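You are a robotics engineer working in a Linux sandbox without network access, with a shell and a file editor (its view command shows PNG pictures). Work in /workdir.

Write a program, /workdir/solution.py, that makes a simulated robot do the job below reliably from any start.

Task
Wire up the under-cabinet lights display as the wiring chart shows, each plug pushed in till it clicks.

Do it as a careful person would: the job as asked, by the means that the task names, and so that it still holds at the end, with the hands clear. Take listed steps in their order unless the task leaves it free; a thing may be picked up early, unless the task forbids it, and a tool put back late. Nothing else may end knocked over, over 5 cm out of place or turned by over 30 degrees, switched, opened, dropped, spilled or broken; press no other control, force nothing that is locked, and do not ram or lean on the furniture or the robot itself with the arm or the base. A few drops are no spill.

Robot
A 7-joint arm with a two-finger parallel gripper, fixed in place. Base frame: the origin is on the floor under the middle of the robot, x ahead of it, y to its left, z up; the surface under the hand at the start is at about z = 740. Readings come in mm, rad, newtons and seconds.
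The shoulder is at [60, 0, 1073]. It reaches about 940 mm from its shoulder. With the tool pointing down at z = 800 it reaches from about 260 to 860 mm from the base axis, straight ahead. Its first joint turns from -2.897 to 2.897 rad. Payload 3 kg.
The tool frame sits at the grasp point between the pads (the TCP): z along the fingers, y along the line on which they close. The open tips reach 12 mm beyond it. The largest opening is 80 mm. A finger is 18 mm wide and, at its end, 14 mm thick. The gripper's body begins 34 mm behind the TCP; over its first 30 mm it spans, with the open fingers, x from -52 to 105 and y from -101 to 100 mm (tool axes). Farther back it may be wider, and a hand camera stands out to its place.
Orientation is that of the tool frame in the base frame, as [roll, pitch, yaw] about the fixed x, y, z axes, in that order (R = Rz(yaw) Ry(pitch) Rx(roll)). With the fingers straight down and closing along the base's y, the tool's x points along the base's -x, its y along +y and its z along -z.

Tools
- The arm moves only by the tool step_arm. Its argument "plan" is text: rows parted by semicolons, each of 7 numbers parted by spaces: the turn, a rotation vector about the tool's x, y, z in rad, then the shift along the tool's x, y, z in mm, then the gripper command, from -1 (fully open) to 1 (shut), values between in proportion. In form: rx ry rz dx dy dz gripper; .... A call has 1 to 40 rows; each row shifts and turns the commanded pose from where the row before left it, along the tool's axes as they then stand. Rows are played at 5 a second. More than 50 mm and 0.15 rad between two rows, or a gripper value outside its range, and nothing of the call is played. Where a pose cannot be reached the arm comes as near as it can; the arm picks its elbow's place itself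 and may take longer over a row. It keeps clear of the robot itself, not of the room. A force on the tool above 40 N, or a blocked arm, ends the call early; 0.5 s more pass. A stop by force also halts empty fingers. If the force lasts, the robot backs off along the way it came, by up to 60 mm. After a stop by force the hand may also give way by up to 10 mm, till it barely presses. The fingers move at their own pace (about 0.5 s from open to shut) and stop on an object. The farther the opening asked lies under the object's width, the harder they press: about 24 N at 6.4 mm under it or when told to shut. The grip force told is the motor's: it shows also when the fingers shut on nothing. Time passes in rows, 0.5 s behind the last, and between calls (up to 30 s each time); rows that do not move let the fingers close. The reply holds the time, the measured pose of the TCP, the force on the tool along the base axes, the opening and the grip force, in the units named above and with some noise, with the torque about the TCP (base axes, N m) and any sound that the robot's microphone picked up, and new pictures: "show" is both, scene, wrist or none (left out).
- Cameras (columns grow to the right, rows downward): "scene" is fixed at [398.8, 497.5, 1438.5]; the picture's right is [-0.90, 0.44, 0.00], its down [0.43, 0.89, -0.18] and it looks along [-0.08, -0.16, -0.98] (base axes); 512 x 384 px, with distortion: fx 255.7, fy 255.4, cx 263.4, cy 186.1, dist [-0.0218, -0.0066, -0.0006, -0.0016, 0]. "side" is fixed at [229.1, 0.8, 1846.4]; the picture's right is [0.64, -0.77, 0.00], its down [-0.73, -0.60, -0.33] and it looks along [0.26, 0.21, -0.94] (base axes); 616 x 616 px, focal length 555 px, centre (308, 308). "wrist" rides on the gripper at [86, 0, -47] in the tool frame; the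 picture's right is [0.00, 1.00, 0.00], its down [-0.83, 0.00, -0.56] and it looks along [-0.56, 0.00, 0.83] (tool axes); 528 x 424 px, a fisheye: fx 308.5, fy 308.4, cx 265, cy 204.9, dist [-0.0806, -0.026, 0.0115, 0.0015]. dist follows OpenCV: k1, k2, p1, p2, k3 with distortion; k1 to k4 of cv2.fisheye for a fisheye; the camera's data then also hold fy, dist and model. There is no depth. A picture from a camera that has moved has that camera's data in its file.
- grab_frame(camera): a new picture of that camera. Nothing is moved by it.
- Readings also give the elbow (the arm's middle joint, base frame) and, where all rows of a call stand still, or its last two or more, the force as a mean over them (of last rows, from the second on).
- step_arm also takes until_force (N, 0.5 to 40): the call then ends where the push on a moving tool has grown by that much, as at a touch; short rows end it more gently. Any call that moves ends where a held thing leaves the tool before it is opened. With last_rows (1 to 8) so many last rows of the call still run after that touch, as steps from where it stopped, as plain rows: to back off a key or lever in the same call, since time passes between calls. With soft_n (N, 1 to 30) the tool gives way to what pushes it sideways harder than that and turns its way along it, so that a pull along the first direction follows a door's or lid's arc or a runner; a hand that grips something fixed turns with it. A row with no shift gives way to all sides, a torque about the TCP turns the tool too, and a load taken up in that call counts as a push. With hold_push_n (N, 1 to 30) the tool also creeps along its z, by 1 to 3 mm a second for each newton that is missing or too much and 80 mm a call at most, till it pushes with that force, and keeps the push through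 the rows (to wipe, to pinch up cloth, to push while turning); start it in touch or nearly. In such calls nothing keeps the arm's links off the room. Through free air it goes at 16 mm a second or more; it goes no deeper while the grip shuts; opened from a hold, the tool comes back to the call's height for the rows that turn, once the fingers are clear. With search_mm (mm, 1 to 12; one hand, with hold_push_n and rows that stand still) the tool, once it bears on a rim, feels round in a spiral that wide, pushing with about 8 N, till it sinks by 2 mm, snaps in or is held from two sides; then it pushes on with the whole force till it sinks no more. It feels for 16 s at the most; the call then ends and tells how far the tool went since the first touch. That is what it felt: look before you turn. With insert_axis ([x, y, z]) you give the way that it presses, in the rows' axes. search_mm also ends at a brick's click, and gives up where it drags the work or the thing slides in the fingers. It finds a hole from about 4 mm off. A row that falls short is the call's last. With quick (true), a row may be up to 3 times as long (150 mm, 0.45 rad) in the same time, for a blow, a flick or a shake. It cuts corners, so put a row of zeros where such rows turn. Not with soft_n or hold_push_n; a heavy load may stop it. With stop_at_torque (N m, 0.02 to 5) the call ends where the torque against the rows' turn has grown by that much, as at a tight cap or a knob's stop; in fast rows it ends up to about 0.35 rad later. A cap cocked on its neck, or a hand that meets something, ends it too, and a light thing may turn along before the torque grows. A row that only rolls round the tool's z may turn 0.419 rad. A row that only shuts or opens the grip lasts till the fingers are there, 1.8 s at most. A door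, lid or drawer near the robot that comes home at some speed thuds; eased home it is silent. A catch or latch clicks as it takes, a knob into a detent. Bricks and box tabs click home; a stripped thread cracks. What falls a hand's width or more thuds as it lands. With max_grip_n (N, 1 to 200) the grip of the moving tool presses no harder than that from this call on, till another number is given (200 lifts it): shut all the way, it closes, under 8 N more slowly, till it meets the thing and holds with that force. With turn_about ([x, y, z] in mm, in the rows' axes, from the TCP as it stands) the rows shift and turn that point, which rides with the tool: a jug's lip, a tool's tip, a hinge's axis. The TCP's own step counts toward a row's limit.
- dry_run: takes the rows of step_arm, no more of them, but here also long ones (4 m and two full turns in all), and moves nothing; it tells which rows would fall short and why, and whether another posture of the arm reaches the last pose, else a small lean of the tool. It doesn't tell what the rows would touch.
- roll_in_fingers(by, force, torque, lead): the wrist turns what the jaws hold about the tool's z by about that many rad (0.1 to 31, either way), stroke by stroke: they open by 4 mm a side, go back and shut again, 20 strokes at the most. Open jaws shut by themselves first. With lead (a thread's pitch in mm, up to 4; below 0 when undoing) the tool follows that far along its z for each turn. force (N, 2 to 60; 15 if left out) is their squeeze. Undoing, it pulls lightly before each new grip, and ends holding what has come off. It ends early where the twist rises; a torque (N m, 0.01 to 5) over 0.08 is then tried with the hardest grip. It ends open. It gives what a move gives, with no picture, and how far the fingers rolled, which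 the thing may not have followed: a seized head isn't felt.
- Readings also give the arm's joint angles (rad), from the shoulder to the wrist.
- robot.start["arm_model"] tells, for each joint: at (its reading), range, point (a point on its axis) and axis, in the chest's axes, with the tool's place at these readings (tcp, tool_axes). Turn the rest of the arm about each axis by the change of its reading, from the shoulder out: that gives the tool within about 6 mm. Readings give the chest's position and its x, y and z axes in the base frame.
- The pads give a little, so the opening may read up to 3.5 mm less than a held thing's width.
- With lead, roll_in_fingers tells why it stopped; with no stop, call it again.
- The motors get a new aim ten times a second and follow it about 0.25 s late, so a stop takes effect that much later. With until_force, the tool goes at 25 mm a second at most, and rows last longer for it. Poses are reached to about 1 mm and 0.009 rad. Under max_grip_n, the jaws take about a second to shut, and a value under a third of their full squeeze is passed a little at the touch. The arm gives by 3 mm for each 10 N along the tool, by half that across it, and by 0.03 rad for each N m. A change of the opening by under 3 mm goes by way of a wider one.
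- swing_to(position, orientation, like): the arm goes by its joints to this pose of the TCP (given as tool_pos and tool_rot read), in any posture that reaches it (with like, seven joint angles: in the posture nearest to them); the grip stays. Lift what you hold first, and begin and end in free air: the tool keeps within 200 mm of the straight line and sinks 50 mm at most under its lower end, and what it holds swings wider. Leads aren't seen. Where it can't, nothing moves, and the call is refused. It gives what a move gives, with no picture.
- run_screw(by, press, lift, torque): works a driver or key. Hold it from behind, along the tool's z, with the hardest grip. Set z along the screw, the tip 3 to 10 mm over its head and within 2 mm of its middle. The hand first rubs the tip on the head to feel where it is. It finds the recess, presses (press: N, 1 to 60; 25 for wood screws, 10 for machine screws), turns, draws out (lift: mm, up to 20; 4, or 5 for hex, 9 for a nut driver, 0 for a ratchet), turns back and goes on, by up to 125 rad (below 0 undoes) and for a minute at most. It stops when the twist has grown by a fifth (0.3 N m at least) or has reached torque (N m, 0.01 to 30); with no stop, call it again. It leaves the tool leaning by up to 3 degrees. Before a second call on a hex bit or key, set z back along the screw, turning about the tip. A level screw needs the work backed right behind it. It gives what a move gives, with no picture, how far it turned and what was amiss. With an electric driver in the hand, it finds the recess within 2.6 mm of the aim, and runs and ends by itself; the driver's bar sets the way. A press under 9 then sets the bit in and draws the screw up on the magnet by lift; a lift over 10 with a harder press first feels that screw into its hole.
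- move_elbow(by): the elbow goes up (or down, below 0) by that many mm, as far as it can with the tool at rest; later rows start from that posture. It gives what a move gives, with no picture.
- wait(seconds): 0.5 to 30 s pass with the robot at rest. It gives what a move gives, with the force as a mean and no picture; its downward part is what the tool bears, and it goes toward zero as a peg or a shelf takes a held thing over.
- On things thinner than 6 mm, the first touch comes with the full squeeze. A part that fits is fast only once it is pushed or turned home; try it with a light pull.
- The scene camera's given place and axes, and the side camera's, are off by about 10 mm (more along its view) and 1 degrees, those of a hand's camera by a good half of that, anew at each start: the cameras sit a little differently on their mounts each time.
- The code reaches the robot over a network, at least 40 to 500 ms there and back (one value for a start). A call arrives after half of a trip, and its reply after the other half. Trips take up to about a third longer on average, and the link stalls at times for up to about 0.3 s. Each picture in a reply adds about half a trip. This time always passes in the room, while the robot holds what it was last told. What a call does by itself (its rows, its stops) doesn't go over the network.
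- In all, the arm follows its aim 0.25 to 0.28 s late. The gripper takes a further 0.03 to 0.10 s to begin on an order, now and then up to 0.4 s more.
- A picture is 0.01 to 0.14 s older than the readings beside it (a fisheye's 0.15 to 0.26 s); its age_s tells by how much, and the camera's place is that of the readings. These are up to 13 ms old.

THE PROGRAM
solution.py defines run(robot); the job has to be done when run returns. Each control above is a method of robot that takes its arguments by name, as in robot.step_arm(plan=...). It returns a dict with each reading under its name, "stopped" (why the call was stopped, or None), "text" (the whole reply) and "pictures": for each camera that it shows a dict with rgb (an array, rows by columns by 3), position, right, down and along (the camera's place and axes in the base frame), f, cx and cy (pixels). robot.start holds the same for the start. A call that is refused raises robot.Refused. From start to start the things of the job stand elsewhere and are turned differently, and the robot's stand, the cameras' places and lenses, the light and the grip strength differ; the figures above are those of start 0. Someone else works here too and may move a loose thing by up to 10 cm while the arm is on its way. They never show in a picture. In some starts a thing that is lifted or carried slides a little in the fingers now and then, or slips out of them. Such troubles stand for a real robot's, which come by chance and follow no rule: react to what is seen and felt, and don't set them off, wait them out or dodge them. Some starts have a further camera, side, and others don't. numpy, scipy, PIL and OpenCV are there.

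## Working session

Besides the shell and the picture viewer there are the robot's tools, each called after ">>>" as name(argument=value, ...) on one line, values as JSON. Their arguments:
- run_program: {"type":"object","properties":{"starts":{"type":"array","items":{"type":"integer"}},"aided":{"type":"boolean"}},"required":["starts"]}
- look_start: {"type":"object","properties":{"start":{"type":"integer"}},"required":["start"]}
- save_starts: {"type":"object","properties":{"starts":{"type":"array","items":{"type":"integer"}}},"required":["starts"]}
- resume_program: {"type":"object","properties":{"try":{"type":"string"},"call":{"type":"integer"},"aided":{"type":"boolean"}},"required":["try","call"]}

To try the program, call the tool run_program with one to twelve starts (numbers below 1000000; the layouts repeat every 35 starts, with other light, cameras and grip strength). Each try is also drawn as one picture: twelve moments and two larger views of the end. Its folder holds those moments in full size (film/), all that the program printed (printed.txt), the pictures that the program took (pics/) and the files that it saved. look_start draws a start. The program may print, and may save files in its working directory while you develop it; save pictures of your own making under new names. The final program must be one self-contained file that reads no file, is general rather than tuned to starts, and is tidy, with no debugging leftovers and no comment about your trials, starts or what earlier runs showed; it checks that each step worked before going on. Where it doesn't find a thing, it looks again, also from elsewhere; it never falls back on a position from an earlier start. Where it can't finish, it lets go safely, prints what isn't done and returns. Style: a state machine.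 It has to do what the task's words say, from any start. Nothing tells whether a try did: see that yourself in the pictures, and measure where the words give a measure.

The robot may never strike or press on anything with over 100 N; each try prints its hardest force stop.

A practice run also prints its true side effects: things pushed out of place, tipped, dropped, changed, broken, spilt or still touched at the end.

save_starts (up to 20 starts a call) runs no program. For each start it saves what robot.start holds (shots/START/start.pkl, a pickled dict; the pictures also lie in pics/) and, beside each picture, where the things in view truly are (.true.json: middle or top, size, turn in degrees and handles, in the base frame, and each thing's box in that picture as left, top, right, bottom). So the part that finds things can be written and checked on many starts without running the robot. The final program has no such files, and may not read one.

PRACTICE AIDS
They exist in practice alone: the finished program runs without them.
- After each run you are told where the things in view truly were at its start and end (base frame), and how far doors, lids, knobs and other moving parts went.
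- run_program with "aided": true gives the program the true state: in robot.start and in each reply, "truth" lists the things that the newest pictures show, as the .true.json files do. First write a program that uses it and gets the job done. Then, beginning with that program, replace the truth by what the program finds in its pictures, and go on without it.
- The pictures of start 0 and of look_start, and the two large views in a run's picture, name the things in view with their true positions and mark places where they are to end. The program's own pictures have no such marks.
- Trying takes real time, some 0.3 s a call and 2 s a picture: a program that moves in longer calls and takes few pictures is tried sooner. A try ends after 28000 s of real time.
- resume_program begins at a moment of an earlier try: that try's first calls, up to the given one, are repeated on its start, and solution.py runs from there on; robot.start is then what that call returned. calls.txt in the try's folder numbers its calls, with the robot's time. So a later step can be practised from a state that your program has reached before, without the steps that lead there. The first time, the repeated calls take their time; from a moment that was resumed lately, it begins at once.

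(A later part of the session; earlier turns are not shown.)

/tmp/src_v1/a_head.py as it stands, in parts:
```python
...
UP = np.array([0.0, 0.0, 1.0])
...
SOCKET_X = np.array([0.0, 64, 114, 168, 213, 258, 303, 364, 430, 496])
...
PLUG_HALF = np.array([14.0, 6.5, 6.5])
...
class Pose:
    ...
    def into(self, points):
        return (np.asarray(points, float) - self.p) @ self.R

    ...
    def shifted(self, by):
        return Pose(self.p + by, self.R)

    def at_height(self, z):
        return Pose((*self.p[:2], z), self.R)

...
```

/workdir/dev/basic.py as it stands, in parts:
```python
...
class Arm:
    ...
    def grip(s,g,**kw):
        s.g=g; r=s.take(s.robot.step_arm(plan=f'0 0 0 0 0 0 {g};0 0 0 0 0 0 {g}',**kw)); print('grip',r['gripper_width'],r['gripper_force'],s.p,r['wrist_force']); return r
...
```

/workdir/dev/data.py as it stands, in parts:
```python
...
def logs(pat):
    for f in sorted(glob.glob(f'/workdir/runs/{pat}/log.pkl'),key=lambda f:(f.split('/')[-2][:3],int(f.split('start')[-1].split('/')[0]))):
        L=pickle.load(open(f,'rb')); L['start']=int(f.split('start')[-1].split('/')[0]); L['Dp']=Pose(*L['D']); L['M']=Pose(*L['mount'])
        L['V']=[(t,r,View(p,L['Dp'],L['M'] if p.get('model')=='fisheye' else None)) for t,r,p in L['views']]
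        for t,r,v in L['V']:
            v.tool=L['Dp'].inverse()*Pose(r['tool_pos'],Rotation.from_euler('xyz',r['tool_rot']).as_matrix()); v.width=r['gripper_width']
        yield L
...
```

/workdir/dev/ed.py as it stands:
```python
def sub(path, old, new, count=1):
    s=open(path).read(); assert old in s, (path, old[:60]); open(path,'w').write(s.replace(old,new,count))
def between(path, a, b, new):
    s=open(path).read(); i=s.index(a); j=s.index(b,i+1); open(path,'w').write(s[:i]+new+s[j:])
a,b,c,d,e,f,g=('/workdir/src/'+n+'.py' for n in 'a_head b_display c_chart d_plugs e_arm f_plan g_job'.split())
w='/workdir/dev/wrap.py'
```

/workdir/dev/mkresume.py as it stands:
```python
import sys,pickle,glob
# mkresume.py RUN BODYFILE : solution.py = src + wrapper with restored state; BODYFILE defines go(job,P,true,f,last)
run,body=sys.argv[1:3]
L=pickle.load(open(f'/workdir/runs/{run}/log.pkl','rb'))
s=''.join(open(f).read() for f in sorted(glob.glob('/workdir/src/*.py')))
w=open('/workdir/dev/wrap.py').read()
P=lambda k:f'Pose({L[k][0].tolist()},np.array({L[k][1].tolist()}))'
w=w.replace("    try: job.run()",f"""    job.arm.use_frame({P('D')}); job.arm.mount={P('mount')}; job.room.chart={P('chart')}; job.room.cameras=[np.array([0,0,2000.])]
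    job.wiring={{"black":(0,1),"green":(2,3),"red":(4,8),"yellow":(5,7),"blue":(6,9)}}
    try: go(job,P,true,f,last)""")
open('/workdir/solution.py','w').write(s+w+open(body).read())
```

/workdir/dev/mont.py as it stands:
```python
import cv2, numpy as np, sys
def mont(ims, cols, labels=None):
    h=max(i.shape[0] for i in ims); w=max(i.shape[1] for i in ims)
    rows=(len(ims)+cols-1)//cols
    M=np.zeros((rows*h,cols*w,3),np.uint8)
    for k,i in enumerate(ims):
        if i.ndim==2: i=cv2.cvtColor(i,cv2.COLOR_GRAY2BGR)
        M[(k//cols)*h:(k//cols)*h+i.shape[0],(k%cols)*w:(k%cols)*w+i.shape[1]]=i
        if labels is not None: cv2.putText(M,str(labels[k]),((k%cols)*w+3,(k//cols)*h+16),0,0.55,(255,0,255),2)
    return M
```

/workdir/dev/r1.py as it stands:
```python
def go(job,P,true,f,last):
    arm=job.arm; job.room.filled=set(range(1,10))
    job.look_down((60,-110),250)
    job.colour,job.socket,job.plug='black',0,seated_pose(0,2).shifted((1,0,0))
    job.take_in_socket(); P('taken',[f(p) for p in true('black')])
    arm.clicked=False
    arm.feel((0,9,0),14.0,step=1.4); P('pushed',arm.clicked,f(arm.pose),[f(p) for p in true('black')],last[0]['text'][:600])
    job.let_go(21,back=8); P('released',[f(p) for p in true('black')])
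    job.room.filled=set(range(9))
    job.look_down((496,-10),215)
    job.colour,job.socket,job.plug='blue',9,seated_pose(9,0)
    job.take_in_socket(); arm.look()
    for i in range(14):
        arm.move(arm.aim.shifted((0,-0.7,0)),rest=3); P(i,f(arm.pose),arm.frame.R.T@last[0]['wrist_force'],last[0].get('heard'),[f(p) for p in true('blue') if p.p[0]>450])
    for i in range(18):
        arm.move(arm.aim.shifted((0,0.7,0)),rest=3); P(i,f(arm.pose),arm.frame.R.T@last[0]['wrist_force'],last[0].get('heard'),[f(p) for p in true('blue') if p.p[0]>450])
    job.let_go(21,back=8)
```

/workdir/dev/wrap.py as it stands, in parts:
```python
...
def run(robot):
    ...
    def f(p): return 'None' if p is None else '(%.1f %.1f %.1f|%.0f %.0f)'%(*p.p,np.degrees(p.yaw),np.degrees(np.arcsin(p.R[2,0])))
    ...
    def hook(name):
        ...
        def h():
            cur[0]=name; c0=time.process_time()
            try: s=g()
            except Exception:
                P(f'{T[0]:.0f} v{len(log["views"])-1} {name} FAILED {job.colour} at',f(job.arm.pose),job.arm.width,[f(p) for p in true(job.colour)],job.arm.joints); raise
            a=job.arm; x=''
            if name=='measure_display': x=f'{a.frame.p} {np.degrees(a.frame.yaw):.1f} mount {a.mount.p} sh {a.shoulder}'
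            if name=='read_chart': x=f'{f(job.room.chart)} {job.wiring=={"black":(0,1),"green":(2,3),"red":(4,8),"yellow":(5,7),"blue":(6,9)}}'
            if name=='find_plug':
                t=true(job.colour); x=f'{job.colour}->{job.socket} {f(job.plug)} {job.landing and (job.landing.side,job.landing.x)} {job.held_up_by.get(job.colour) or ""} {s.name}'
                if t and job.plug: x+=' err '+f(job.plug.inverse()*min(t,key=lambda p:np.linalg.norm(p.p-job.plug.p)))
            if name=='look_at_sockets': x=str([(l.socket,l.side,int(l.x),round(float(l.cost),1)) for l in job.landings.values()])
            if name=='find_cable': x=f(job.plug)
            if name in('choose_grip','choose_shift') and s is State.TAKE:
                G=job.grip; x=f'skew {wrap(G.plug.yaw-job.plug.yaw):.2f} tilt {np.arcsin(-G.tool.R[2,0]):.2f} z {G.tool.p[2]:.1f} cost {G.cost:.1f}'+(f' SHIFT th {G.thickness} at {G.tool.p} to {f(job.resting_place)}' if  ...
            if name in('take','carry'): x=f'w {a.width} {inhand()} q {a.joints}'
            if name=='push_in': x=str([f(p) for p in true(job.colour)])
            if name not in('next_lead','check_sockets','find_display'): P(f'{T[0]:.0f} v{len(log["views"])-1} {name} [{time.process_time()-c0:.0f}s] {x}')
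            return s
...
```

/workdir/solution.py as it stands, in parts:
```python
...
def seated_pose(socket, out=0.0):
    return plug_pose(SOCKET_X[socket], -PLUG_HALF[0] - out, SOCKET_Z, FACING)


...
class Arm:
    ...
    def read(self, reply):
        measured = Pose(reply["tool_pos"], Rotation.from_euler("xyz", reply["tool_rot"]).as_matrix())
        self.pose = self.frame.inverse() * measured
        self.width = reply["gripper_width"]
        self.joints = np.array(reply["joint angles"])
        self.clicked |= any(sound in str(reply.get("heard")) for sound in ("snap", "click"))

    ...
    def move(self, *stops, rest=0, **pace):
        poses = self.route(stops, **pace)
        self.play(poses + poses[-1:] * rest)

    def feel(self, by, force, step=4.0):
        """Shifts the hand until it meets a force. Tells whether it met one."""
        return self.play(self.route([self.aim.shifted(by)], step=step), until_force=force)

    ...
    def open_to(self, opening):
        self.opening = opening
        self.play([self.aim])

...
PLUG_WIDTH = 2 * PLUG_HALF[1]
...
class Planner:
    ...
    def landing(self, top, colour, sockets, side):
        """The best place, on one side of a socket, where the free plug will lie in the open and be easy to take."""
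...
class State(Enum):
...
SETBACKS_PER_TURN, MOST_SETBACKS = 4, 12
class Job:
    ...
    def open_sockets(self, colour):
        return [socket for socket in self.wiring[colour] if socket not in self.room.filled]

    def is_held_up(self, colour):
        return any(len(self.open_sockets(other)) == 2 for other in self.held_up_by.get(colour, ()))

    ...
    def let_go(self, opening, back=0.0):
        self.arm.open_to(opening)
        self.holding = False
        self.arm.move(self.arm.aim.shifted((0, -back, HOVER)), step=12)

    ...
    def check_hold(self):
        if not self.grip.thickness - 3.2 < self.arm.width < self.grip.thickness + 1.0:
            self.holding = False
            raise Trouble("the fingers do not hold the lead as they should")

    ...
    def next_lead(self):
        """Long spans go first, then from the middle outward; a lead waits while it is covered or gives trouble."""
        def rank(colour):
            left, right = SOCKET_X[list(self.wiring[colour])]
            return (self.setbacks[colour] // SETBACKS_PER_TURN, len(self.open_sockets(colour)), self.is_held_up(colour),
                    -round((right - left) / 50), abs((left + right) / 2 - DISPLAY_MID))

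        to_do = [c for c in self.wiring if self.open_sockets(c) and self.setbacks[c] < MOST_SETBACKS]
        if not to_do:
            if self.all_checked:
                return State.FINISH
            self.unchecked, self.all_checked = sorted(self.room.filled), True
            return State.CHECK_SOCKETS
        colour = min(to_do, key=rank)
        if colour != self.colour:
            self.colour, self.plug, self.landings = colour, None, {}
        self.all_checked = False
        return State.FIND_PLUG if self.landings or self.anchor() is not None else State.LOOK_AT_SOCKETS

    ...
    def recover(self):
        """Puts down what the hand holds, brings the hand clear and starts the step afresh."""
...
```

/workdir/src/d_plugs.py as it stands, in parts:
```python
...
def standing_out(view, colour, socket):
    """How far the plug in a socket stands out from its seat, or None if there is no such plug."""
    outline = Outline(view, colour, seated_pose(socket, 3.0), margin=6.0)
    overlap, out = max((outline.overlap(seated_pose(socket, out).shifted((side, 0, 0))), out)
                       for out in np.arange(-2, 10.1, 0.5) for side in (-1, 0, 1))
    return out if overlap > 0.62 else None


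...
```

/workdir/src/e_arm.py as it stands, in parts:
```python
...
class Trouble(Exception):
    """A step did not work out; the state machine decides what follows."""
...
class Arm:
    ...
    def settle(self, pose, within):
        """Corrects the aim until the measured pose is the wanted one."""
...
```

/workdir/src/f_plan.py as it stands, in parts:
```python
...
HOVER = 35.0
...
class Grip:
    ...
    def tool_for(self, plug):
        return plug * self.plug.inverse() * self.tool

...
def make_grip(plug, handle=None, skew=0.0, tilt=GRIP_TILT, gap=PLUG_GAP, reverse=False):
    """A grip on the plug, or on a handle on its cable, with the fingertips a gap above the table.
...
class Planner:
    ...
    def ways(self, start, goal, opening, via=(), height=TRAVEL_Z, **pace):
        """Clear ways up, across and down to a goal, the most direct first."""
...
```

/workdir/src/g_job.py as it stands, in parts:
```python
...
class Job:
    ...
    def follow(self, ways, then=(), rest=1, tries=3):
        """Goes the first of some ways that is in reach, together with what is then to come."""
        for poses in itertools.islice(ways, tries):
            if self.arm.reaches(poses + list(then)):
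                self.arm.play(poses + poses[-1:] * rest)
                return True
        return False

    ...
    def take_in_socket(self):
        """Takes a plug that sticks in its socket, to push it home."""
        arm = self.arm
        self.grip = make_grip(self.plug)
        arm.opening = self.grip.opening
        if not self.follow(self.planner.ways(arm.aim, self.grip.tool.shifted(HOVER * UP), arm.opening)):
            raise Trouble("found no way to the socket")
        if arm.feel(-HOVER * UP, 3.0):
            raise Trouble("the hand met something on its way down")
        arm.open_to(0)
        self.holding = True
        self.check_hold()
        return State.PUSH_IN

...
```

```bash
cd /workdir && PYTHONPATH=dev python3 - <<'E'
from ed import *
sub(g,"""        self.grip = make_grip(self.plug)
        arm.opening = self.grip.opening
        if not self.follow(self.planner.ways(arm.aim, self.grip.tool.shifted(HOVER * UP), arm.opening)):
            raise Trouble("found no way to the socket")
""","""        self.grip = make_grip(self.plug.at_height(PLUG_HALF[2]))
        arm.opening = self.grip.opening
        hover = self.grip.tool_for(self.plug).shifted(HOVER * UP)
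        if not self.follow(self.planner.ways(arm.aim, hover, arm.opening)):
            raise Trouble("found no way to the socket")
        arm.settle(hover, 0.6)
""")
E
python3 dev/mkresume.py 015_start22 dev/r1.py
```

```text
(no output)
```

>>> resume_program(try="015_start22", call=389, aided=true)

```text
start 22: the program ran to its end; ended at 687 s after 57 calls; force stops 0; side effects: none; picture: runs/017_start22/film.png
truly, at the start (base frame, mm): black lead middle [535.0, 337.0, 744.0]; black plug middle [565.0, 232.0, 746.0], turned 177.0 degrees; black plug middle [493.0, 236.0, 746.0], turned 177.0 degrees; green lead middle [572.0, 339.0, 743.0]; green plug middle [604.0, 234.0, 746.0], turned 178.0 degrees; green plug middle [532.0, 237.0, 746.0], turned 178.0 degrees; red lead middle [530.0, -596.0, 743.0]; red plug middle [512.0, -488.0, 746.0], turned -10.0 degrees; red plug middle [583.0, -500.0, 746.0], turned -10.0 degrees; yellow lead middle [335.0, 243.0, 743.0]; yellow plug middle [370.0, 139.0, 746.0], turned 179.0 degrees; yellow plug middle [298.0, 140.0, 746.0], turned 179.0 degrees; blue lead middle [375.0, -488.0, 743.0]; blue plug middle [336.0, -387.0, 746.0], turned 1.0 degrees; blue plug middle [408.0, -385.0, 746.0], turned 1.0 degrees; wiring chart middle [704.0, -17.0, 873.0], turned -91.0 degrees
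truly, at the end (base frame, mm): black lead middle [375.0, 59.0, 795.0]; black plug middle [466.0, 125.0, 785.0], turned -89.0 degrees; black plug middle [466.0, 61.0, 785.0], turned -90.0 degrees; green lead middle [372.0, -22.0, 764.0]; green plug middle [466.0, -42.0, 785.0], turned -90.0 degrees; green plug middle [466.0, 11.0, 785.0], turned -90.0 degrees; red lead middle [381.0, -197.0, 761.0]; red plug middle [466.0, -87.0, 785.0], turned -90.0 degrees; red plug middle [466.0, -304.0, 785.0], turned -90.0 degrees; yellow lead middle [367.0, -186.0, 762.0]; yellow plug middle [466.0, -132.0, 785.0], turned -90.0 degrees; yellow plug middle [466.0, -238.0, 785.0], turned -90.0 degrees; blue lead middle [377.0, -273.0, 762.0]; blue plug middle [466.0, -177.0, 785.0], turned -90.0 degrees; blue plug middle [466.0, -370.0, 785.0], turned -90.0 degrees; wiring chart middle [704.0, -17.0, 873.0], turned -91.0 degrees
```

```bash
cd /workdir && cat $(ls -d runs/017* | tail -1)/out.txt | cut -c1-200; cat dev/land.py
```

```text
618 v0 take_in_socket [0s] 
taken ['(0.4 -15.9 44.7|91 0)', '(64.4 -13.9 44.7|90 0)']
pushed False (0.5 -16.7 52.5|-90 -7) ['(0.4 -13.9 44.7|91 0)', '(64.4 -13.9 44.7|90 0)'] t: 619.6
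tool_pos: [463.2, 124.9, 792.8]
tool_rot: [3.14, 0.122, -3.14]
wrist_force: [-0.9, -0.1, -0.1]
wrist_torque: [0.01, -0.03, 0.04]
gripper_width: 12.0
gripper_force: 39.8
joint angles: [0.778, 0.316, -0.33, 2.663, 0.606, 0.084, -0.134]
elbow: [202.3, 104.1, 1348.1]
joints allow a turn about the tool's z of: [2.618, -4.712]
chest position: [0.0, 0.1, 1073.1]
chest axes: [[1.0, 0.0, 0.0], [0.0, 1.0, 0.0], [0.0, 0.0, 1.0]]
stopped in row 7: the force on the tool changed by as much as was asked; the commanded pose now lies on the row's line, as far along as the tool got
released ['(0.4 -13.9 44.7|91 0)', '(64.4 -13.9 44.7|90 0)']
637 v1 take_in_socket [0s] 
0 (495.4 -17.9 52.4|-90 -7) [-0.6  0.   0.6] None ['(495.4 -14.2 44.7|90 0)']
1 (495.4 -17.9 52.4|-90 -7) [ 1.   2.6 -0.8] None ['(495.4 -14.2 44.7|90 0)']
2 (495.4 -17.9 52.4|-90 -7) [ 1.2  5.2 -0.2] None ['(495.4 -14.2 44.7|90 0)']
3 (495.4 -17.9 52.4|-90 -7) [ 1.2  5.3 -0.5] None ['(495.4 -14.2 44.7|90 0)']
4 (495.4 -18.0 52.4|-90 -7) [0.9 6.8 0.4] None ['(495.4 -14.2 44.7|90 0)']
5 (495.7 -18.9 52.7|-90 -7) [0.4 8.5 0.4] None ['(495.4 -15.2 44.7|90 0)']
6 (495.7 -18.9 52.7|-90 -7) [0.7 8.  0.4] None ['(495.4 -15.2 44.7|90 0)']
7 (495.5 -20.0 52.7|-90 -7) [ 2.2  7.3 -0.5] None ['(495.4 -16.2 44.7|90 0)']
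8 (495.3 -21.3 52.7|-90 -7) [ 1.6  7.5 -0.1] None ['(495.4 -17.2 44.7|90 0)']
9 (495.3 -21.3 52.7|-90 -7) [2.1 8.1 0.7] None ['(495.4 -17.2 44.7|90 0)']
10 (495.4 -24.0 52.6|-90 -7) [1.1 3.  0.2] None ['(495.4 -21.2 44.7|90 0)']
   ~~ heard pop
11 (495.6 -26.2 52.9|-90 -7) [0.3 0.3 0.9] pop ['(495.4 -23.2 44.7|90 0)']
12 (495.7 -26.2 52.9|-90 -7) [-3.5 -1.5  0.3] None ['(495.4 -23.2 44.7|90 0)']
13 (495.3 -27.3 52.7|-90 -7) [-0.2 -0.2  0.3] None ['(495.4 -24.2 44.7|90 0)']
0 (495.3 -27.3 52.7|-90 -7) [-1.4 -0.1 -0.5] None ['(495.4 -24.2 44.7|90 0)']
1 (495.5 -26.7 52.8|-90 -7) [-3.3 -1.2  0.6] None ['(495.4 -23.2 44.7|90 0)']
2 (495.7 -26.3 52.7|-90 -7) [-0.3 -2.6  0.3] None ['(495.4 -22.2 44.7|90 0)']
3 (495.5 -25.5 52.7|-90 -7) [-2.4 -2.4  0.8] None ['(495.4 -22.2 44.7|90 0)']
4 (495.4 -25.3 52.7|-90 -7) [-0.8 -3.3  0.6] None ['(495.4 -22.2 44.7|90 0)']
5 (495.6 -24.3 52.7|-90 -7) [-2.9 -3.4  0.9] None ['(495.4 -21.2 44.7|90 0)']
6 (495.7 -23.8 52.7|-90 -7) [-2.6 -5.4  1.2] None ['(495.4 -20.2 44.7|90 0)']
7 (495.7 -23.8 52.7|-90 -7) [-3.5 -4.7  0.7] None ['(495.4 -20.2 44.7|90 0)']
8 (495.3 -22.9 52.8|-90 -7) [-3.1 -6.6  2.1] None ['(495.4 -19.2 44.7|90 0)']
9 (495.3 -22.9 52.8|-90 -7) [-3.6 -7.3  1.8] None ['(495.4 -19.2 44.7|90 0)']
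10 (495.3 -22.6 52.8|-90 -7) [-4.1 -8.   2.1] None ['(495.4 -19.2 44.7|90 0)']
11 (495.5 -22.0 52.7|-90 -7) [-4.4 -9.7  2. ] None ['(495.4 -18.2 44.7|90 0)']
12 (495.5 -22.0 52.7|-90 -7) [-4.5 -9.9  3. ] None ['(495.4 -18.2 44.7|90 0)']
13 (495.5 -20.2 52.6|-90 -7) [-4.5 -8.2  2.4] None ['(495.4 -17.2 44.7|90 0)']
14 (495.7 -18.5 52.7|-90 -7) [-3.6 -7.7  1.8] snap ['(495.4 -15.2 44.7|90 0)']
15 (495.7 -18.5 52.7|-90 -7) [-4.3 -7.9  1.1] None ['(495.4 -15.2 44.7|90 0)']
16 (495.7 -18.0 52.7|-90 -7) [-4.5 -8.   1.4] None ['(495.4 -14.2 44.7|90 0)']
17 (495.7 -18.0 52.7|-90 -7) [-4.4 -9.3  2.2] None ['(495.4 -14.2 44.7|90 0)']
import sys,re,glob
from collections import defaultdict
R=defaultdict(list); S=[]; IH=[]
for f in sorted(glob.glob(f'/workdir/runs/{sys.argv[1]}_*/out.txt')):
    st=f.split('start')[1].split('/')[0]; L=None; ih=None; se=None
    for l in open(f):
        m=re.search(r'find_plug \[.*?\] (\w+)->(\d) \(.*?\) \((-?1), np.float64\((.*?)\)\)',l)
        if m: L=m.groups()
        elif 'find_plug' in l: L=None
        m=re.search(r'carry .*inhand \((\S+) (\S+) (\S+)\|(\S+) (\S+)\)',l)
        if m: ih=[float(x) for x in m.groups()]; se=None
        if '~~ search' in l: se=l.strip()
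        if ' push_in [' in l:
            if se: S.append((st,ih,se))
            else: IH.append(ih)
            if L:
                P=[[float(x) for x in p] for p in re.findall(r'\((\S+) (\S+) (\S+)\|(\S+) (\S+)\)',l)]
                P=[p for p in P if p[2]<40]
                if P: p=P[0]; R[L[:3]].append(f'{st}:{float(L[3]):.0f}>({p[0]:.0f},{p[1]:.0f}|{p[3]:.0f})'+('!z%d'%p[2] if abs(p[2]-6)>1.5 else ''))
for k in sorted(R): print(k,*R[k])
if len(sys.argv)>2:
    import numpy as np
    for s in S: print(*s)
    print(np.mean(IH,0),np.std(IH,0),len(IH))
```

```bash
cd /workdir && python3 - <<'E'
import sys; sys.path.insert(0,'dev')
from data import *
from collections import defaultdict
W={"black":(0,1),"green":(2,3),"red":(4,8),"yellow":(5,7),"blue":(6,9)}; col={s:c for c in W for s in W[c]}
R=defaultdict(list); TT=defaultdict(list)
for L in logs('01[45]_*'):
    D=L['Dp']; n=len(L['V'])
    for k in range(n-4,n):
        t,r,v=L['V'][k]
        if not t.startswith('check'): continue
        for s in L['filled'][k]:
            if abs(v.pose.p[0]-SOCKET_X[s])<70:
                tr=min((D.into(x['centre']) for x in r['truth'] if x['name']==col[s]+' plug'),key=lambda p:abs(p[0]-SOCKET_X[s]))
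                R[s].append(standing_out(v,col[s],s)); TT[s].append(round(float(-14-tr[1]),1))
for s in sorted(R): print(s,*R[s]); print('   ',*TT[s])
E
```

```text
0 -0.5 -1.0 -0.5 -2.0 -2.0 0.0 -0.5 -1.5 -1.0 -2.0 -1.5 -1.5 -1.0 -1.5 -2.0 -0.5 -1.5 -1.0 -1.0 -2.0
    0.6 -0.5 1.2 1.1 -0.4 1.7 -0.9 0.4 0.9 0.5 -0.6 -0.7 0.6 0.7 0.7 -0.0 -0.5 0.6 0.4 1.9
1 -2.0 -1.0 -1.0 -1.0 -2.0 -0.5 -0.5 -1.0 -1.0 -2.0 -2.0 -1.5 -1.0 -1.0 -2.0 -1.0 -1.0 -1.5 -1.0 -1.5
    0.5 -0.5 1.1 1.1 -0.4 0.9 -0.9 1.3 0.8 0.4 -0.6 -0.7 0.6 0.6 0.7 -0.1 -0.4 1.2 0.3 -0.1
2 1.0 0.5 1.0 0.5 1.0 1.0 0.5 1.0 1.0 0.5 1.0 0.5 1.0 1.0 0.5 1.0 1.0 1.0 1.0 1.0
    0.5 -0.6 1.1 1.1 -0.4 0.9 -0.9 1.3 0.1 0.3 -0.6 -0.0 0.6 1.6 0.7 -0.1 -0.3 0.5 0.2 -0.0
3 -2.0 -1.5 0.5 -1.5 -0.5 -2.0 -2.0 -1.0 -1.5 -2.0 0.0 -1.0 -1.5 -1.0 -2.0 -1.0 -0.5 0.5 -0.5
    0.4 -0.6 1.0 1.1 0.9 -0.9 0.3 0.7 0.3 -0.6 -0.8 0.5 0.6 0.8 -0.2 -0.3 1.2 0.1 -0.0
4 -0.5 -0.5 0.0 -1.0 0.0 0.0 -1.0 0.0 0.0 -1.0 0.0 0.0 1.0 -0.5 -0.5 -1.5 0.0 0.0 0.0 0.0
    0.3 -0.7 1.0 1.0 -0.5 0.8 -0.9 0.3 0.7 0.2 -0.6 -0.8 1.2 0.6 0.8 -0.2 -0.2 0.4 0.0 0.0
5 -0.5 0.0 0.0 -1.0 -1.0 0.5 -1.0 -1.0 0.0 0.0 0.0 -0.5 0.0 -0.5 -0.5 -1.0 -0.5 -0.5 0.0 0.0
    0.3 -0.7 0.2 1.0 -0.5 0.8 0.1 0.2 0.7 0.2 -0.6 -0.1 1.2 0.5 0.8 -0.3 -0.2 0.4 -0.7 0.0
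6 -2.0 -1.0 0.5 -2.0 -2.0 -1.5 -2.0 -0.5 -1.5 -2.0 -2.0 -0.5 -1.0 -2.0 -1.5 -2.0 -0.5 -0.5 -0.5 -1.0
    0.2 -0.7 0.8 1.0 -0.5 0.7 -0.9 0.2 0.6 0.1 -0.6 -0.1 0.4 0.5 0.9 -0.3 -0.2 0.4 -0.1 0.1
7 0.5 1.0 1.0 0.0 0.5 0.5 0.5 1.0 1.0 0.5 1.0 0.5 1.5 0.5 0.5 0.0 0.5 1.0 1.0 1.0
    0.2 -0.1 1.5 1.0 -0.5 0.7 -0.9 0.2 0.6 0.0 -0.6 -0.1 1.1 0.5 0.9 -0.3 -0.1 0.3 0.5 0.1
8 0.5 0.5 1.0 1.5 0.5 0.5 1.0 1.0 0.5 0.5 0.5 1.0 0.5 1.0 0.5 0.5 0.5 0.5 2.0 1.0
    -0.6 -0.8 0.7 1.7 -0.6 0.6 -0.9 1.2 0.5 -0.1 -0.6 -0.2 0.3 1.5 1.0 -1.1 -0.0 0.3 1.1 0.1
9 0.0 0.0 0.5 0.5 0.5 0.5 0.5 0.5 0.5 0.0 0.5 0.5 0.0 0.0 0.5 0.5 0.5 0.5 0.0 0.5
    -0.0 -0.9 -0.1 0.9 -0.6 0.6 -0.9 0.1 0.4 -0.1 -0.6 -0.9 0.3 0.4 1.0 -0.4 0.0 0.2 -0.4 0.2
```

```bash
cd /workdir && sed -i 's/np.float64\\((.\*?)\\)\\)/(?:np.float64\\()?([-\\d.]+)\\)/' dev/land.py && python3 dev/land.py '01[45]' | cut -c1-600; python3 - <<'E'
import sys; sys.path.insert(0,'dev')
from data import *
for L in logs('01[345]_*'):
    D=L['Dp']; prev={}
    for k,(t,r,v) in enumerate(L['V']):
        for x in r['truth'] or []:
            if x['name'].endswith('lead') or 'chart' in x['name']:
                c=x['name'].split()[0]; p=np.array(x['centre'])
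                if c in prev and np.linalg.norm(p-prev[c][0])>15 and not any(tt.endswith(c) and tt.startswith(('take','choose_shift')) for tt,_,_ in L['V'][prev[c][1]:k+1]):
                    print(L['start'],k,t,c,D.into(prev[c][0]).round(),D.into(p).round())
                prev[c]=(p,k)
E
```

```text
('black', '1', '-1') 5:-51>(-48,-128|138)
('red', '4', '1') 1:308>(307,-90|62)
('yellow', '7', '1') 18:579>(566,-101|35)
5 43 find_plug green green [-135.  126.    3.] [-132.  192.    3.]
5 44 find_plug green green [-132.  192.    3.] [-113.  202.    3.]
5 45 find_plug green green [-113.  202.    3.] [-122.  227.    3.]
5 46 look_at_sockets black green [-122.  227.    3.] [-130.  254.    3.]
5 59 find_plug green green [-130.  254.    3.] [-143.  281.    3.]
5 63 find_plug green green [-143.  281.    3.] [-155.  309.    3.]
5 64 find_plug green green [-155.  309.    3.] [-133.  298.    3.]
8 37 find_plug yellow yellow [ -64. -110.    3.] [ -85. -171.    3.]
8 59 find_plug black black [-218.  -53.   13.] [-235.  -37.    3.]
8 62 find_plug black black [-232.  -47.   12.] [-271.  -20.    3.]
13 36 find_plug yellow yellow [-31. -88.   3.] [-108. -140.    3.]
13 51 find_plug black black [-219.  -32.   14.] [-235.  -29.    4.]
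13 54 look_at_sockets green black [-233.  -40.   14.] [-257.  -11.    4.]
13 60 find_plug green green [-226.    8.    3.] [-218.   -8.    3.]
13 62 check_sockets green black [-259.  -10.    4.] [-239.   -5.    3.]
15 35 check_sockets yellow black [-68. -96.   3.] [ -73. -111.    3.]
15 51 find_plug green green [ 163. -147.   13.] [ 181. -145.   13.]
3 36 check_sockets yellow black [-205.  -22.    3.] [-161.  -78.    3.]
14 52 check_sockets yellow black [ -61. -100.    5.] [ -52. -143.    3.]
17 48 check_sockets black yellow [-138.  -35.    3.] [-144.  -51.    3.]
18 59 check_sockets yellow black [ -1. -96.  27.] [  25. -106.   24.]
21 43 check_sockets green black [-210.  -15.    3.] [-214.  -30.    3.]
22 63 check_sockets green black [  29. -114.   23.] [  70. -104.   56.]
```

```bash
cd /workdir && ls runs | tail -4 && grep -n "TAKE_IN_SOCKET\|all_checked\|unchecked\|crossed" src/*.py && sed -n '/def check_sockets/,/def recover/p' src/g_job.py
```

```text
015_start22
015_start5
016_start22
017_start22
src/f_plan.py:209:            crossed = max(0.0, side * (SOCKET_X[socket] - SOCKET_X[other]))
src/f_plan.py:210:            cost = 250 * sum(litter.values()) + (reach / 140) ** 2 + crossed / 25
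src/g_job.py:22:    TAKE_IN_SOCKET = auto()
src/g_job.py:53:        self.unchecked = []         # sockets that are to be looked at
src/g_job.py:54:        self.all_checked = False
src/g_job.py:269:            if self.all_checked:
src/g_job.py:271:            self.unchecked, self.all_checked = sorted(self.room.filled), True
src/g_job.py:276:        self.all_checked = False
src/g_job.py:413:        self.unchecked = [self.socket]
src/g_job.py:439:        while self.unchecked:
src/g_job.py:440:            socket = self.unchecked[0]
src/g_job.py:442:                near = [SOCKET_X[s] for s in self.unchecked if abs(SOCKET_X[s] - SOCKET_X[socket]) < 110]
src/g_job.py:444:            self.unchecked.pop(0)
src/g_job.py:454:                    return State.TAKE_IN_SOCKET
    def check_sockets(self):
        """Looks from above whether the plugs sit home in their sockets."""
        top = None
        while self.unchecked:
            socket = self.unchecked[0]
            if top is None or abs(top.view.pose.p[0] - SOCKET_X[socket]) > 70:
                near = [SOCKET_X[s] for s in self.unchecked if abs(SOCKET_X[s] - SOCKET_X[socket]) < 110]
                top = self.look_down((np.mean(near), -10), CLOSE_HEIGHT)
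            self.unchecked.pop(0)
            colour = next(colour for colour, sockets in self.wiring.items() if socket in sockets)
            out = standing_out(top.view, colour, socket)
            if out is None or out > 3.0:
                print(f"The {colour} plug does not sit home in its socket.")
                self.room.filled.discard(socket)
                self.setbacks[colour] += 1
                if out is not None and self.setbacks[colour] < MOST_SETBACKS:
                    self.colour, self.socket, self.plug = colour, socket, seated_pose(socket, out)
                    self.landing, self.landings = None, {}
                    return State.TAKE_IN_SOCKET
        return State.NEXT_LEAD

    def take_in_socket(self):
        """Takes a plug that sticks in its socket, to push it home."""
        arm = self.arm
        self.grip = make_grip(self.plug.at_height(PLUG_HALF[2]))
        arm.opening = self.grip.opening
        hover = self.grip.tool_for(self.plug).shifted(HOVER * UP)
        if not self.follow(self.planner.ways(arm.aim, hover, arm.opening)):
            raise Trouble("found no way to the socket")
        arm.settle(hover, 0.6)
        if arm.feel(-HOVER * UP, 3.0):
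            raise Trouble("the hand met something on its way down")
        arm.open_to(0)
        self.holding = True
        self.check_hold()
        return State.PUSH_IN

    def recover(self):
```

```bash
cd /workdir && PYTHONPATH=dev python3 - <<'E'
from ed import *
sub(g,"    TAKE_IN_SOCKET = auto()","    PRESS_HOME = auto()")
sub(g,"""        self.all_checked = False
        self.colour = self.socket""","""        self.to_press = {}          # socket -> how far its plug stands out
        self.last_round = False     # whether all plugs are in and are being gone over once more
        self.colour = self.socket""")
sub(g,"""    def is_held_up(self, colour):""","""    def colour_at(self, socket):
        return next(colour for colour, sockets in self.wiring.items() if socket in sockets)

    def turn_to(self, colour):
        if colour != self.colour:
            self.colour, self.plug, self.landings = colour, None, {}

    def is_held_up(self, colour):""")
between(g,"        to_do = [c for c in self.wiring","        return State.FIND_PLUG if self.landings","""        if self.to_press:
            return State.PRESS_HOME
        to_do = [c for c in self.wiring if self.open_sockets(c) and self.setbacks[c] < MOST_SETBACKS]
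        if not to_do:
            if self.last_round:
                return State.FINISH
            self.unchecked, self.last_round = sorted(self.room.filled), True
            self.to_press = dict.fromkeys(self.unchecked, 0.0)
            return State.CHECK_SOCKETS
        self.turn_to(min(to_do, key=rank))
        self.last_round = False
""")
between(g,"            self.unchecked.pop(0)\n","    def recover(self):",'''            self.unchecked.pop(0)
            out = standing_out(top.view, self.colour_at(socket), socket)
            if out is None or out > 2.5:
                self.to_press[socket] = out or 0.0
        return State.NEXT_LEAD

    def press_home(self):
        """Feels whether a plug is in its socket, and presses it against its seat; a tug may have drawn it back."""
        arm, socket = self.arm, min(self.to_press)
        plug = seated_pose(socket, self.to_press.pop(socket))
        self.turn_to(self.colour_at(socket))
        self.grip = make_grip(plug.at_height(PLUG_HALF[2]))
        arm.opening = self.grip.opening
        hover = self.grip.tool_for(plug).shifted(HOVER * UP)
        if not self.follow(self.planner.ways(arm.aim, hover, arm.opening, height=hover.p[2])):
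            raise Trouble("found no way to the socket")
        arm.settle(hover, 0.7)
        if arm.feel(-HOVER * UP, 3.0) and arm.pose.p[2] > hover.p[2] - HOVER + 3:
            arm.move(hover)
            raise Trouble("the hand met something on its way down")
        arm.open_to(0)
        self.room.filled.discard(socket)
        self.check_hold()
        seated = arm.feel((0, 16, 0), 18.0, step=1.2)
        self.let_go(PLUG_WIDTH + 8, back=8)
        if not seated:
            raise Trouble("the plug found no seat")
        self.room.filled.add(socket)
        return State.NEXT_LEAD

''')
sub(f,"""            cost = 250 * sum(litter.values()) + (reach / 140) ** 2 + crossed / 25
""","""            passed = sum(0 < side * (SOCKET_X[s] - SOCKET_X[socket]) < reach for s in self.room.filled)
            cost = 250 * sum(litter.values()) + (reach / 140) ** 2 + crossed / 25 + passed
""")
sub(w,"""x=f'{job.colour}->{job.socket} {f(job.plug)} {job.landing and (job.landing.side,job.landing.x)} {job""","""x=f'{job.colour} {f(job.plug)} {job""")
sub(w,"""G=job.grip; x=f'skew""","""G=job.grip; x=f'{job.colour}->{job.socket} {job.landing and (job.landing.side,int(job.landing.x),int(job.landing.y))} skew""")
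s=open('dev/land.py').read()
i=s.index("        m=re.search(r'find_plug"); j=s.index("        m=re.search(r'carry")
s=s[:i]+"""        m=re.search(r'choose_grip \\[.*?\\] (\\w+)->(\\d) \\((-?1), (-?\\d+), (-?\\d+)\\)',l)
        if m: L=m.groups()
        elif 'choose_grip' in l: L=None
"""+s[j:]
open('dev/land.py','w').write(s)
E
cat src/*.py dev/wrap.py > solution.py; python3 -c "import ast;ast.parse(open('solution.py').read())"
```

```text
(no output)
```

>>> run_program(starts=[22,23,24,25,28,29,30,33], aided=true)

```text
start 22: the program ran to its end; ended at 735 s after 480 calls; force stops 0; side effects: none; picture: runs/018_start22/film.png
truly, at the start (base frame, mm): black lead middle [535.0, 337.0, 744.0]; black plug middle [565.0, 232.0, 746.0], turned 177.0 degrees; black plug middle [493.0, 236.0, 746.0], turned 177.0 degrees; green lead middle [572.0, 339.0, 743.0]; green plug middle [604.0, 234.0, 746.0], turned 178.0 degrees; green plug middle [532.0, 237.0, 746.0], turned 178.0 degrees; red lead middle [530.0, -596.0, 743.0]; red plug middle [512.0, -488.0, 746.0], turned -10.0 degrees; red plug middle [583.0, -500.0, 746.0], turned -10.0 degrees; yellow lead middle [335.0, 243.0, 743.0]; yellow plug middle [370.0, 139.0, 746.0], turned 179.0 degrees; yellow plug middle [298.0, 140.0, 746.0], turned 179.0 degrees; blue lead middle [375.0, -488.0, 743.0]; blue plug middle [336.0, -387.0, 746.0], turned 1.0 degrees; blue plug middle [408.0, -385.0, 746.0], turned 1.0 degrees; wiring chart middle [704.0, -17.0, 873.0], turned -91.0 degrees
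truly, at the end (base frame, mm): black lead middle [366.0, 93.0, 764.0]; black plug middle [465.0, 125.0, 786.0], turned -90.0 degrees; black plug middle [466.0, 62.0, 785.0], turned -90.0 degrees; green lead middle [366.0, -13.0, 764.0]; green plug middle [466.0, 12.0, 785.0], turned -90.0 degrees; green plug middle [466.0, -42.0, 785.0], turned -90.0 degrees; red lead middle [382.0, -197.0, 762.0]; red plug middle [466.0, -87.0, 785.0], turned -89.0 degrees; red plug middle [466.0, -304.0, 785.0], turned -89.0 degrees; yellow lead middle [367.0, -186.0, 762.0]; yellow plug middle [466.0, -132.0, 785.0], turned -90.0 degrees; yellow plug middle [466.0, -238.0, 785.0], turned -90.0 degrees; blue lead middle [377.0, -274.0, 762.0]; blue plug middle [466.0, -177.0, 786.0], turned -90.0 degrees; blue plug middle [466.0, -370.0, 785.0], turned -90.0 degrees; wiring chart middle [704.0, -17.0, 873.0], turned -91.0 degrees

start 23: the program ran to its end; ended at 699 s after 467 calls; force stops 0; side effects: none; picture: runs/018_start23/film.png
truly, at the start (base frame, mm): black lead middle [479.0, 416.0, 743.0]; black plug middle [488.0, 307.0, 746.0], turned 165.0 degrees; black plug middle [418.0, 325.0, 746.0], turned 165.0 degrees; green lead middle [641.0, 335.0, 743.0]; green plug middle [643.0, 226.0, 746.0], turned 162.0 degrees; green plug middle [575.0, 248.0, 746.0], turned 162.0 degrees; red lead middle [545.0, -524.0, 743.0]; red plug middle [567.0, -417.0, 746.0], turned -31.0 degrees; red plug middle [629.0, -454.0, 746.0], turned -31.0 degrees; yellow lead middle [369.0, 263.0, 743.0]; yellow plug middle [437.0, 177.0, 746.0], turned -161.0 degrees; yellow plug middle [369.0, 154.0, 746.0], turned -161.0 degrees; blue lead middle [328.0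, -527.0, 743.0]; blue plug middle [344.0, -419.0, 746.0], turned -28.0 degrees; blue plug middle [407.0, -453.0, 746.0], turned -28.0 degrees
truly, at the end (base frame, mm): black lead middle [366.0, 142.0, 763.0]; black plug middle [466.0, 175.0, 785.0], turned -90.0 degrees; black plug middle [466.0, 111.0, 785.0], turned -90.0 degrees; green lead middle [366.0, 34.0, 763.0]; green plug middle [466.0, 62.0, 785.0], turned -90.0 degrees; green plug middle [466.0, 8.0, 785.0], turned -91.0 degrees; red lead middle [381.0, -147.0, 762.0]; red plug middle [466.0, -37.0, 785.0], turned -90.0 degrees; red plug middle [466.0, -254.0, 785.0], turned -90.0 degrees; yellow lead middle [367.0, -136.0, 763.0]; yellow plug middle [466.0, -82.0, 785.0], turned -90.0 degrees; yellow plug middle [466.0, -188.0, 785.0], turned -90.0 degrees; blue lead middle [377.0, -224.0, 762.0]; blue plug middle [466.0, -127.0, 785.0], turned -90.0 degrees; blue plug middle [466.0, -320.0, 785.0], turned -90.0 degrees; wiring chart middle [779.0, -59.0, 873.0], turned -95.0 degrees

start 24: the program ran to its end; ended at 572 s after 1118 calls; force stops 0; side effects: none; picture: runs/018_start24/film.png
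truly, at the start (base frame, mm): black lead middle [428.0, 328.0, 743.0]; black plug middle [441.0, 271.0, 746.0], turned -146.0 degrees; black plug middle [382.0, 231.0, 746.0], turned -146.0 degrees; green lead middle [721.0, 436.0, 743.0]; green plug middle [774.0, 340.0, 746.0], turned -170.0 degrees; green plug middle [703.0, 328.0, 746.0], turned -170.0 degrees; red lead middle [499.0, -450.0, 743.0]; red plug middle [513.0, -342.0, 746.0], turned -27.0 degrees; red plug middle [578.0, -374.0, 746.0], turned -27.0 degrees; yellow lead middle [417.0, 491.0, 743.0]; yellow plug middle [435.0, 383.0, 746.0], turned 170.0 degrees; yellow plug middle [364.0, 395.0, 746.0], turned 170.0 degrees; blue lead middle [429.0, -262.0, 743.0]; blue plug middle [353.0, -185.0, 746.0], turned 25.0 degrees; blue plug middle [418.0, -154.0, 746.0], turned 25.0 degrees
truly, at the end (base frame, mm): black lead middle [428.0, 328.0, 743.0]; black plug middle [441.0, 271.0, 746.0], turned -146.0 degrees; black plug middle [382.0, 231.0, 746.0], turned -146.0 degrees; green lead middle [721.0, 436.0, 743.0]; green plug middle [774.0, 340.0, 746.0], turned -170.0 degrees; green plug middle [703.0, 328.0, 746.0], turned -170.0 degrees; red lead middle [431.0, -47.0, 762.0]; red plug middle [516.0, 63.0, 785.0], turned -89.0 degrees; red plug middle [515.0, -154.0, 784.0], turned -90.0 degrees; yellow lead middle [417.0, -36.0, 763.0]; yellow plug middle [516.0, 18.0, 785.0], turned -90.0 degrees; yellow plug middle [516.0, -88.0, 785.0], turned -89.0 degrees; blue lead middle [426.0, -123.0, 762.0]; blue plug middle [516.0, -27.0, 784.0], turned -90.0 degrees; blue plug middle [516.0, -220.0, 785.0], turned -91.0 degrees; wiring chart middle [781.0, 45.0, 873.0], turned -100.0 degrees

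start 25: the program ran to its end; ended at 815 s after 463 calls; force stops 0; side effects: none; picture: runs/018_start25/film.png
truly, at the start (base frame, mm): black lead middle [521.0, 350.0, 743.0]; black plug middle [566.0, 251.0, 746.0], turned -175.0 degrees; black plug middle [496.0, 244.0, 746.0], turned -174.0 degrees; green lead middle [610.0, 284.0, 743.0]; green plug middle [657.0, 186.0, 746.0], turned -173.0 degrees; green plug middle [586.0, 176.0, 746.0], turned -176.0 degrees; red lead middle [549.0, -567.0, 743.0]; red plug middle [580.0, -463.0, 746.0], turned -36.0 degrees; red plug middle [639.0, -504.0, 746.0], turned -35.0 degrees; yellow lead middle [405.0, 286.0, 743.0]; yellow plug middle [447.0, 185.0, 746.0], turned -177.0 degrees; yellow plug middle [376.0, 181.0, 746.0], turned -177.0 degrees; blue lead middle [471.0, -610.0, 744.0]; blue plug middle [416.0, -512.0, 746.0], turned 15.0 degrees; blue plug middle [487.0, -507.0, 747.0], turned 11.0 degrees
truly, at the end (base frame, mm): black lead middle [366.0, 91.0, 762.0]; black plug middle [466.0, 125.0, 784.0], turned -90.0 degrees; black plug middle [466.0, 62.0, 785.0], turned -90.0 degrees; green lead middle [366.0, -15.0, 764.0]; green plug middle [466.0, 12.0, 785.0], turned -90.0 degrees; green plug middle [466.0, -42.0, 785.0], turned -90.0 degrees; red lead middle [381.0, -197.0, 764.0]; red plug middle [466.0, -87.0, 785.0], turned -90.0 degrees; red plug middle [466.0, -304.0, 785.0], turned -89.0 degrees; yellow lead middle [367.0, -185.0, 762.0]; yellow plug middle [466.0, -132.0, 785.0], turned -90.0 degrees; yellow plug middle [466.0, -238.0, 785.0], turned -90.0 degrees; blue lead middle [377.0, -274.0, 761.0]; blue plug middle [465.0, -177.0, 784.0],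 turned -90.0 degrees; blue plug middle [466.0, -370.0, 785.0], turned -90.0 degrees; wiring chart middle [766.0, -232.0, 873.0], turned -101.0 degrees

start 28: the program ran to its end; ended at 683 s after 463 calls; force stops 0; side effects: none; picture: runs/018_start28/film.png
truly, at the start (base frame, mm): black lead middle [16.0, 566.0, 743.0]; black plug middle [121.0, 534.0, 746.0], turned -126.0 degrees; black plug middle [78.0, 476.0, 747.0], turned -126.0 degrees; green lead middle [203.0, 713.0, 743.0]; green plug middle [277.0, 633.0, 746.0], turned -157.0 degrees; green plug middle [211.0, 604.0, 746.0], turned -157.0 degrees; red lead middle [801.0, 65.0, 743.0]; red plug middle [692.0, 71.0, 746.0], turned 68.0 degrees; red plug middle [719.0, 137.0, 746.0], turned 68.0 degrees; yellow lead middle [124.0, 426.0, 743.0]; yellow plug middle [228.0, 432.0, 746.0], turned -107.0 degrees; yellow plug middle [207.0, 363.0, 746.0], turned -107.0 degrees; blue lead middle [650.0, -6.0, 743.0]; blue plug middle [542.0, 2.0, 746.0], turned 66.0 degrees; blue plug middle [570.0, 68.0, 746.0], turned 66.0 degrees
truly, at the end (base frame, mm): black lead middle [193.0, 395.0, 763.0]; black plug middle [241.0, 489.0, 785.0], turned -45.0 degrees; black plug middle [286.0, 444.0, 785.0], turned -45.0 degrees; green lead middle [271.0, 317.0, 763.0]; green plug middle [321.0, 408.0, 785.0], turned -45.0 degrees; green plug middle [359.0, 370.0, 785.0], turned -45.0 degrees; red lead middle [408.0, 202.0, 761.0]; red plug middle [391.0, 338.0, 784.0], turned -45.0 degrees; red plug middle [544.0, 185.0, 785.0], turned -46.0 degrees; yellow lead middle [393.0, 203.0, 763.0]; yellow plug middle [423.0, 307.0, 785.0], turned -45.0 degrees; yellow plug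 middle [498.0, 231.0, 784.0], turned -45.0 degrees; blue lead middle [459.0, 144.0, 763.0]; blue plug middle [454.0, 275.0, 785.0], turned -45.0 degrees; blue plug middle [591.0, 138.0, 785.0], turned -45.0 degrees; wiring chart middle [642.0, 546.0, 873.0], turned -45.0 degrees

start 29: the program ran to its end; ended at 689 s after 466 calls; force stops 0; side effects: none; picture: runs/018_start29/film.png
truly, at the start (base frame, mm): black lead middle [44.0, 673.0, 744.0]; black plug middle [130.0, 606.0, 746.0], turned -147.0 degrees; black plug middle [70.0, 567.0, 746.0], turned -147.0 degrees; green lead middle [105.0, 761.0, 743.0]; green plug middle [207.0, 722.0, 746.0], turned -130.0 degrees; green plug middle [160.0, 667.0, 746.0], turned -130.0 degrees; red lead middle [775.0, 111.0, 743.0]; red plug middle [668.0, 129.0, 746.0], turned 61.0 degrees; red plug middle [703.0, 192.0, 746.0], turned 61.0 degrees; yellow lead middle [46.0, 592.0, 743.0]; yellow plug middle [138.0, 533.0, 746.0], turned -142.0 degrees; yellow plug middle [81.0, 488.0, 746.0], turned -142.0 degrees; blue lead middle [486.0, 34.0, 743.0]; blue plug middle [406.0, 108.0, 746.0], turned 28.0 degrees; blue plug middle [469.0, 142.0, 746.0], turned 28.0 degrees; wiring chart middle [506.0, 576.0, 873.0], turned -29.0 degrees
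truly, at the end (base frame, mm): black lead middle [158.0, 430.0, 763.0]; black plug middle [206.0, 524.0, 785.0], turned -45.0 degrees; black plug middle [250.0, 479.0, 785.0], turned -45.0 degrees; green lead middle [236.0, 352.0, 762.0]; green plug middle [286.0, 443.0, 784.0], turned -45.0 degrees; green plug middle [324.0, 406.0, 785.0], turned -45.0 degrees; red lead middle [373.0, 237.0, 761.0]; red plug middle [355.0, 374.0, 784.0], turned -45.0 degrees; red plug middle [509.0, 220.0, 785.0], turned -45.0 degrees; yellow lead middle [355.0, 235.0, 763.0]; yellow plug middle [387.0, 342.0, 785.0], turned -45.0 degrees; yellow plug middle [462.0, 267.0, 785.0], turned -45.0 degrees; blue lead middle [424.0, 179.0, 763.0]; blue plug middle [419.0, 310.0, 784.0], turned -45.0 degrees; blue plug middle [555.0, 174.0, 785.0], turned -45.0 degrees; wiring chart middle [506.0, 576.0, 873.0], turned -29.0 degrees

start 30: the program ran to its end; ended at 683 s after 460 calls; force stops 0; side effects: none; picture: runs/018_start30/film.png
truly, at the start (base frame, mm): black lead middle [404.0, 504.0, 743.0]; black plug middle [463.0, 412.0, 746.0], turned -166.0 degrees; black plug middle [391.0, 394.0, 746.0], turned -165.0 degrees; green lead middle [610.0, 536.0, 743.0]; green plug middle [635.0, 430.0, 746.0], turned 174.0 degrees; green plug middle [564.0, 437.0, 746.0], turned 174.0 degrees; red lead middle [582.0, -458.0, 743.0]; red plug middle [534.0, -359.0, 746.0], turned 7.0 degrees; red plug middle [606.0, -351.0, 746.0], turned 7.0 degrees; yellow lead middle [363.0, 419.0, 744.0]; yellow plug middle [425.0, 330.0, 746.0], turned -166.0 degrees; yellow plug middle [356.0, 308.0, 746.0], turned -167.0 degrees; blue lead middle [437.0,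 -332.0, 743.0]; blue plug middle [357.0, -258.0, 746.0], turned 28.0 degrees; blue plug middle [421.0, -224.0, 746.0], turned 28.0 degrees; wiring chart middle [737.0, 45.0, 873.0], turned -97.0 degrees
truly, at the end (base frame, mm): black lead middle [416.0, 243.0, 762.0]; black plug middle [516.0, 275.0, 785.0], turned -91.0 degrees; black plug middle [515.0, 212.0, 784.0], turned -90.0 degrees; green lead middle [416.0, 134.0, 763.0]; green plug middle [516.0, 162.0, 785.0], turned -90.0 degrees; green plug middle [516.0, 108.0, 785.0], turned -90.0 degrees; red lead middle [432.0, -47.0, 762.0]; red plug middle [516.0, 63.0, 785.0], turned -90.0 degrees; red plug middle [516.0, -154.0, 785.0], turned -90.0 degrees; yellow lead middle [417.0, -36.0, 762.0]; yellow plug middle [516.0, 18.0, 785.0], turned -90.0 degrees; yellow plug middle [516.0, -88.0, 785.0], turned -89.0 degrees; blue lead middle [427.0, -124.0, 762.0]; blue plug middle [516.0, -27.0, 785.0], turned -89.0 degrees; blue plug middle [516.0, -220.0, 785.0], turned -90.0 degrees; wiring chart middle [737.0, 45.0, 873.0], turned -97.0 degrees

start 33: the program ran to its end; ended at 693 s after 456 calls; force stops 0; side effects: none; picture: runs/018_start33/film.png
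truly, at the start (base frame, mm): black lead middle [358.0, 267.0, 743.0]; black plug middle [380.0, 196.0, 746.0], turned -151.0 degrees; black plug middle [317.0, 162.0, 746.0], turned -151.0 degrees; green lead middle [520.0, 245.0, 743.0]; green plug middle [603.0, 177.0, 746.0], turned -146.0 degrees; green plug middle [544.0, 137.0, 746.0], turned -146.0 degrees; red lead middle [478.0, -527.0, 743.0]; red plug middle [444.0, -424.0, 746.0], turned -1.0 degrees; red plug middle [516.0, -425.0, 746.0], turned -1.0 degrees; yellow lead middle [314.0, 350.0, 743.0]; yellow plug middle [333.0, 243.0, 746.0], turned 171.0 degrees; yellow plug middle [262.0, 254.0, 746.0], turned 171.0 degrees; blue lead middle [272.0, -477.0, 743.0]; blue plug middle [250.0, -370.0, 746.0], turned -8.0 degrees; blue plug middle [321.0, -380.0, 746.0], turned -8.0 degrees
truly, at the end (base frame, mm): black lead middle [345.0, 192.0, 763.0]; black plug middle [416.0, 175.0, 785.0], turned -90.0 degrees; black plug middle [416.0, 112.0, 784.0], turned -90.0 degrees; green lead middle [316.0, 40.0, 763.0]; green plug middle [416.0, 61.0, 784.0], turned -90.0 degrees; green plug middle [416.0, 8.0, 785.0], turned -90.0 degrees; red lead middle [332.0, -146.0, 762.0]; red plug middle [416.0, -37.0, 785.0], turned -90.0 degrees; red plug middle [416.0, -254.0, 785.0], turned -90.0 degrees; yellow lead middle [329.0, -134.0, 765.0]; yellow plug middle [416.0, -188.0, 785.0], turned -90.0 degrees; yellow plug middle [416.0, -82.0, 785.0], turned -90.0 degrees; blue lead middle [326.0, -223.0, 762.0]; blue plug middle [416.0, -127.0, 785.0], turned -90.0 degrees; blue plug middle [415.0, -320.0, 784.0], turned -90.0 degrees; wiring chart middle [661.0, -189.0, 873.0], turned -92.0 degrees
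```

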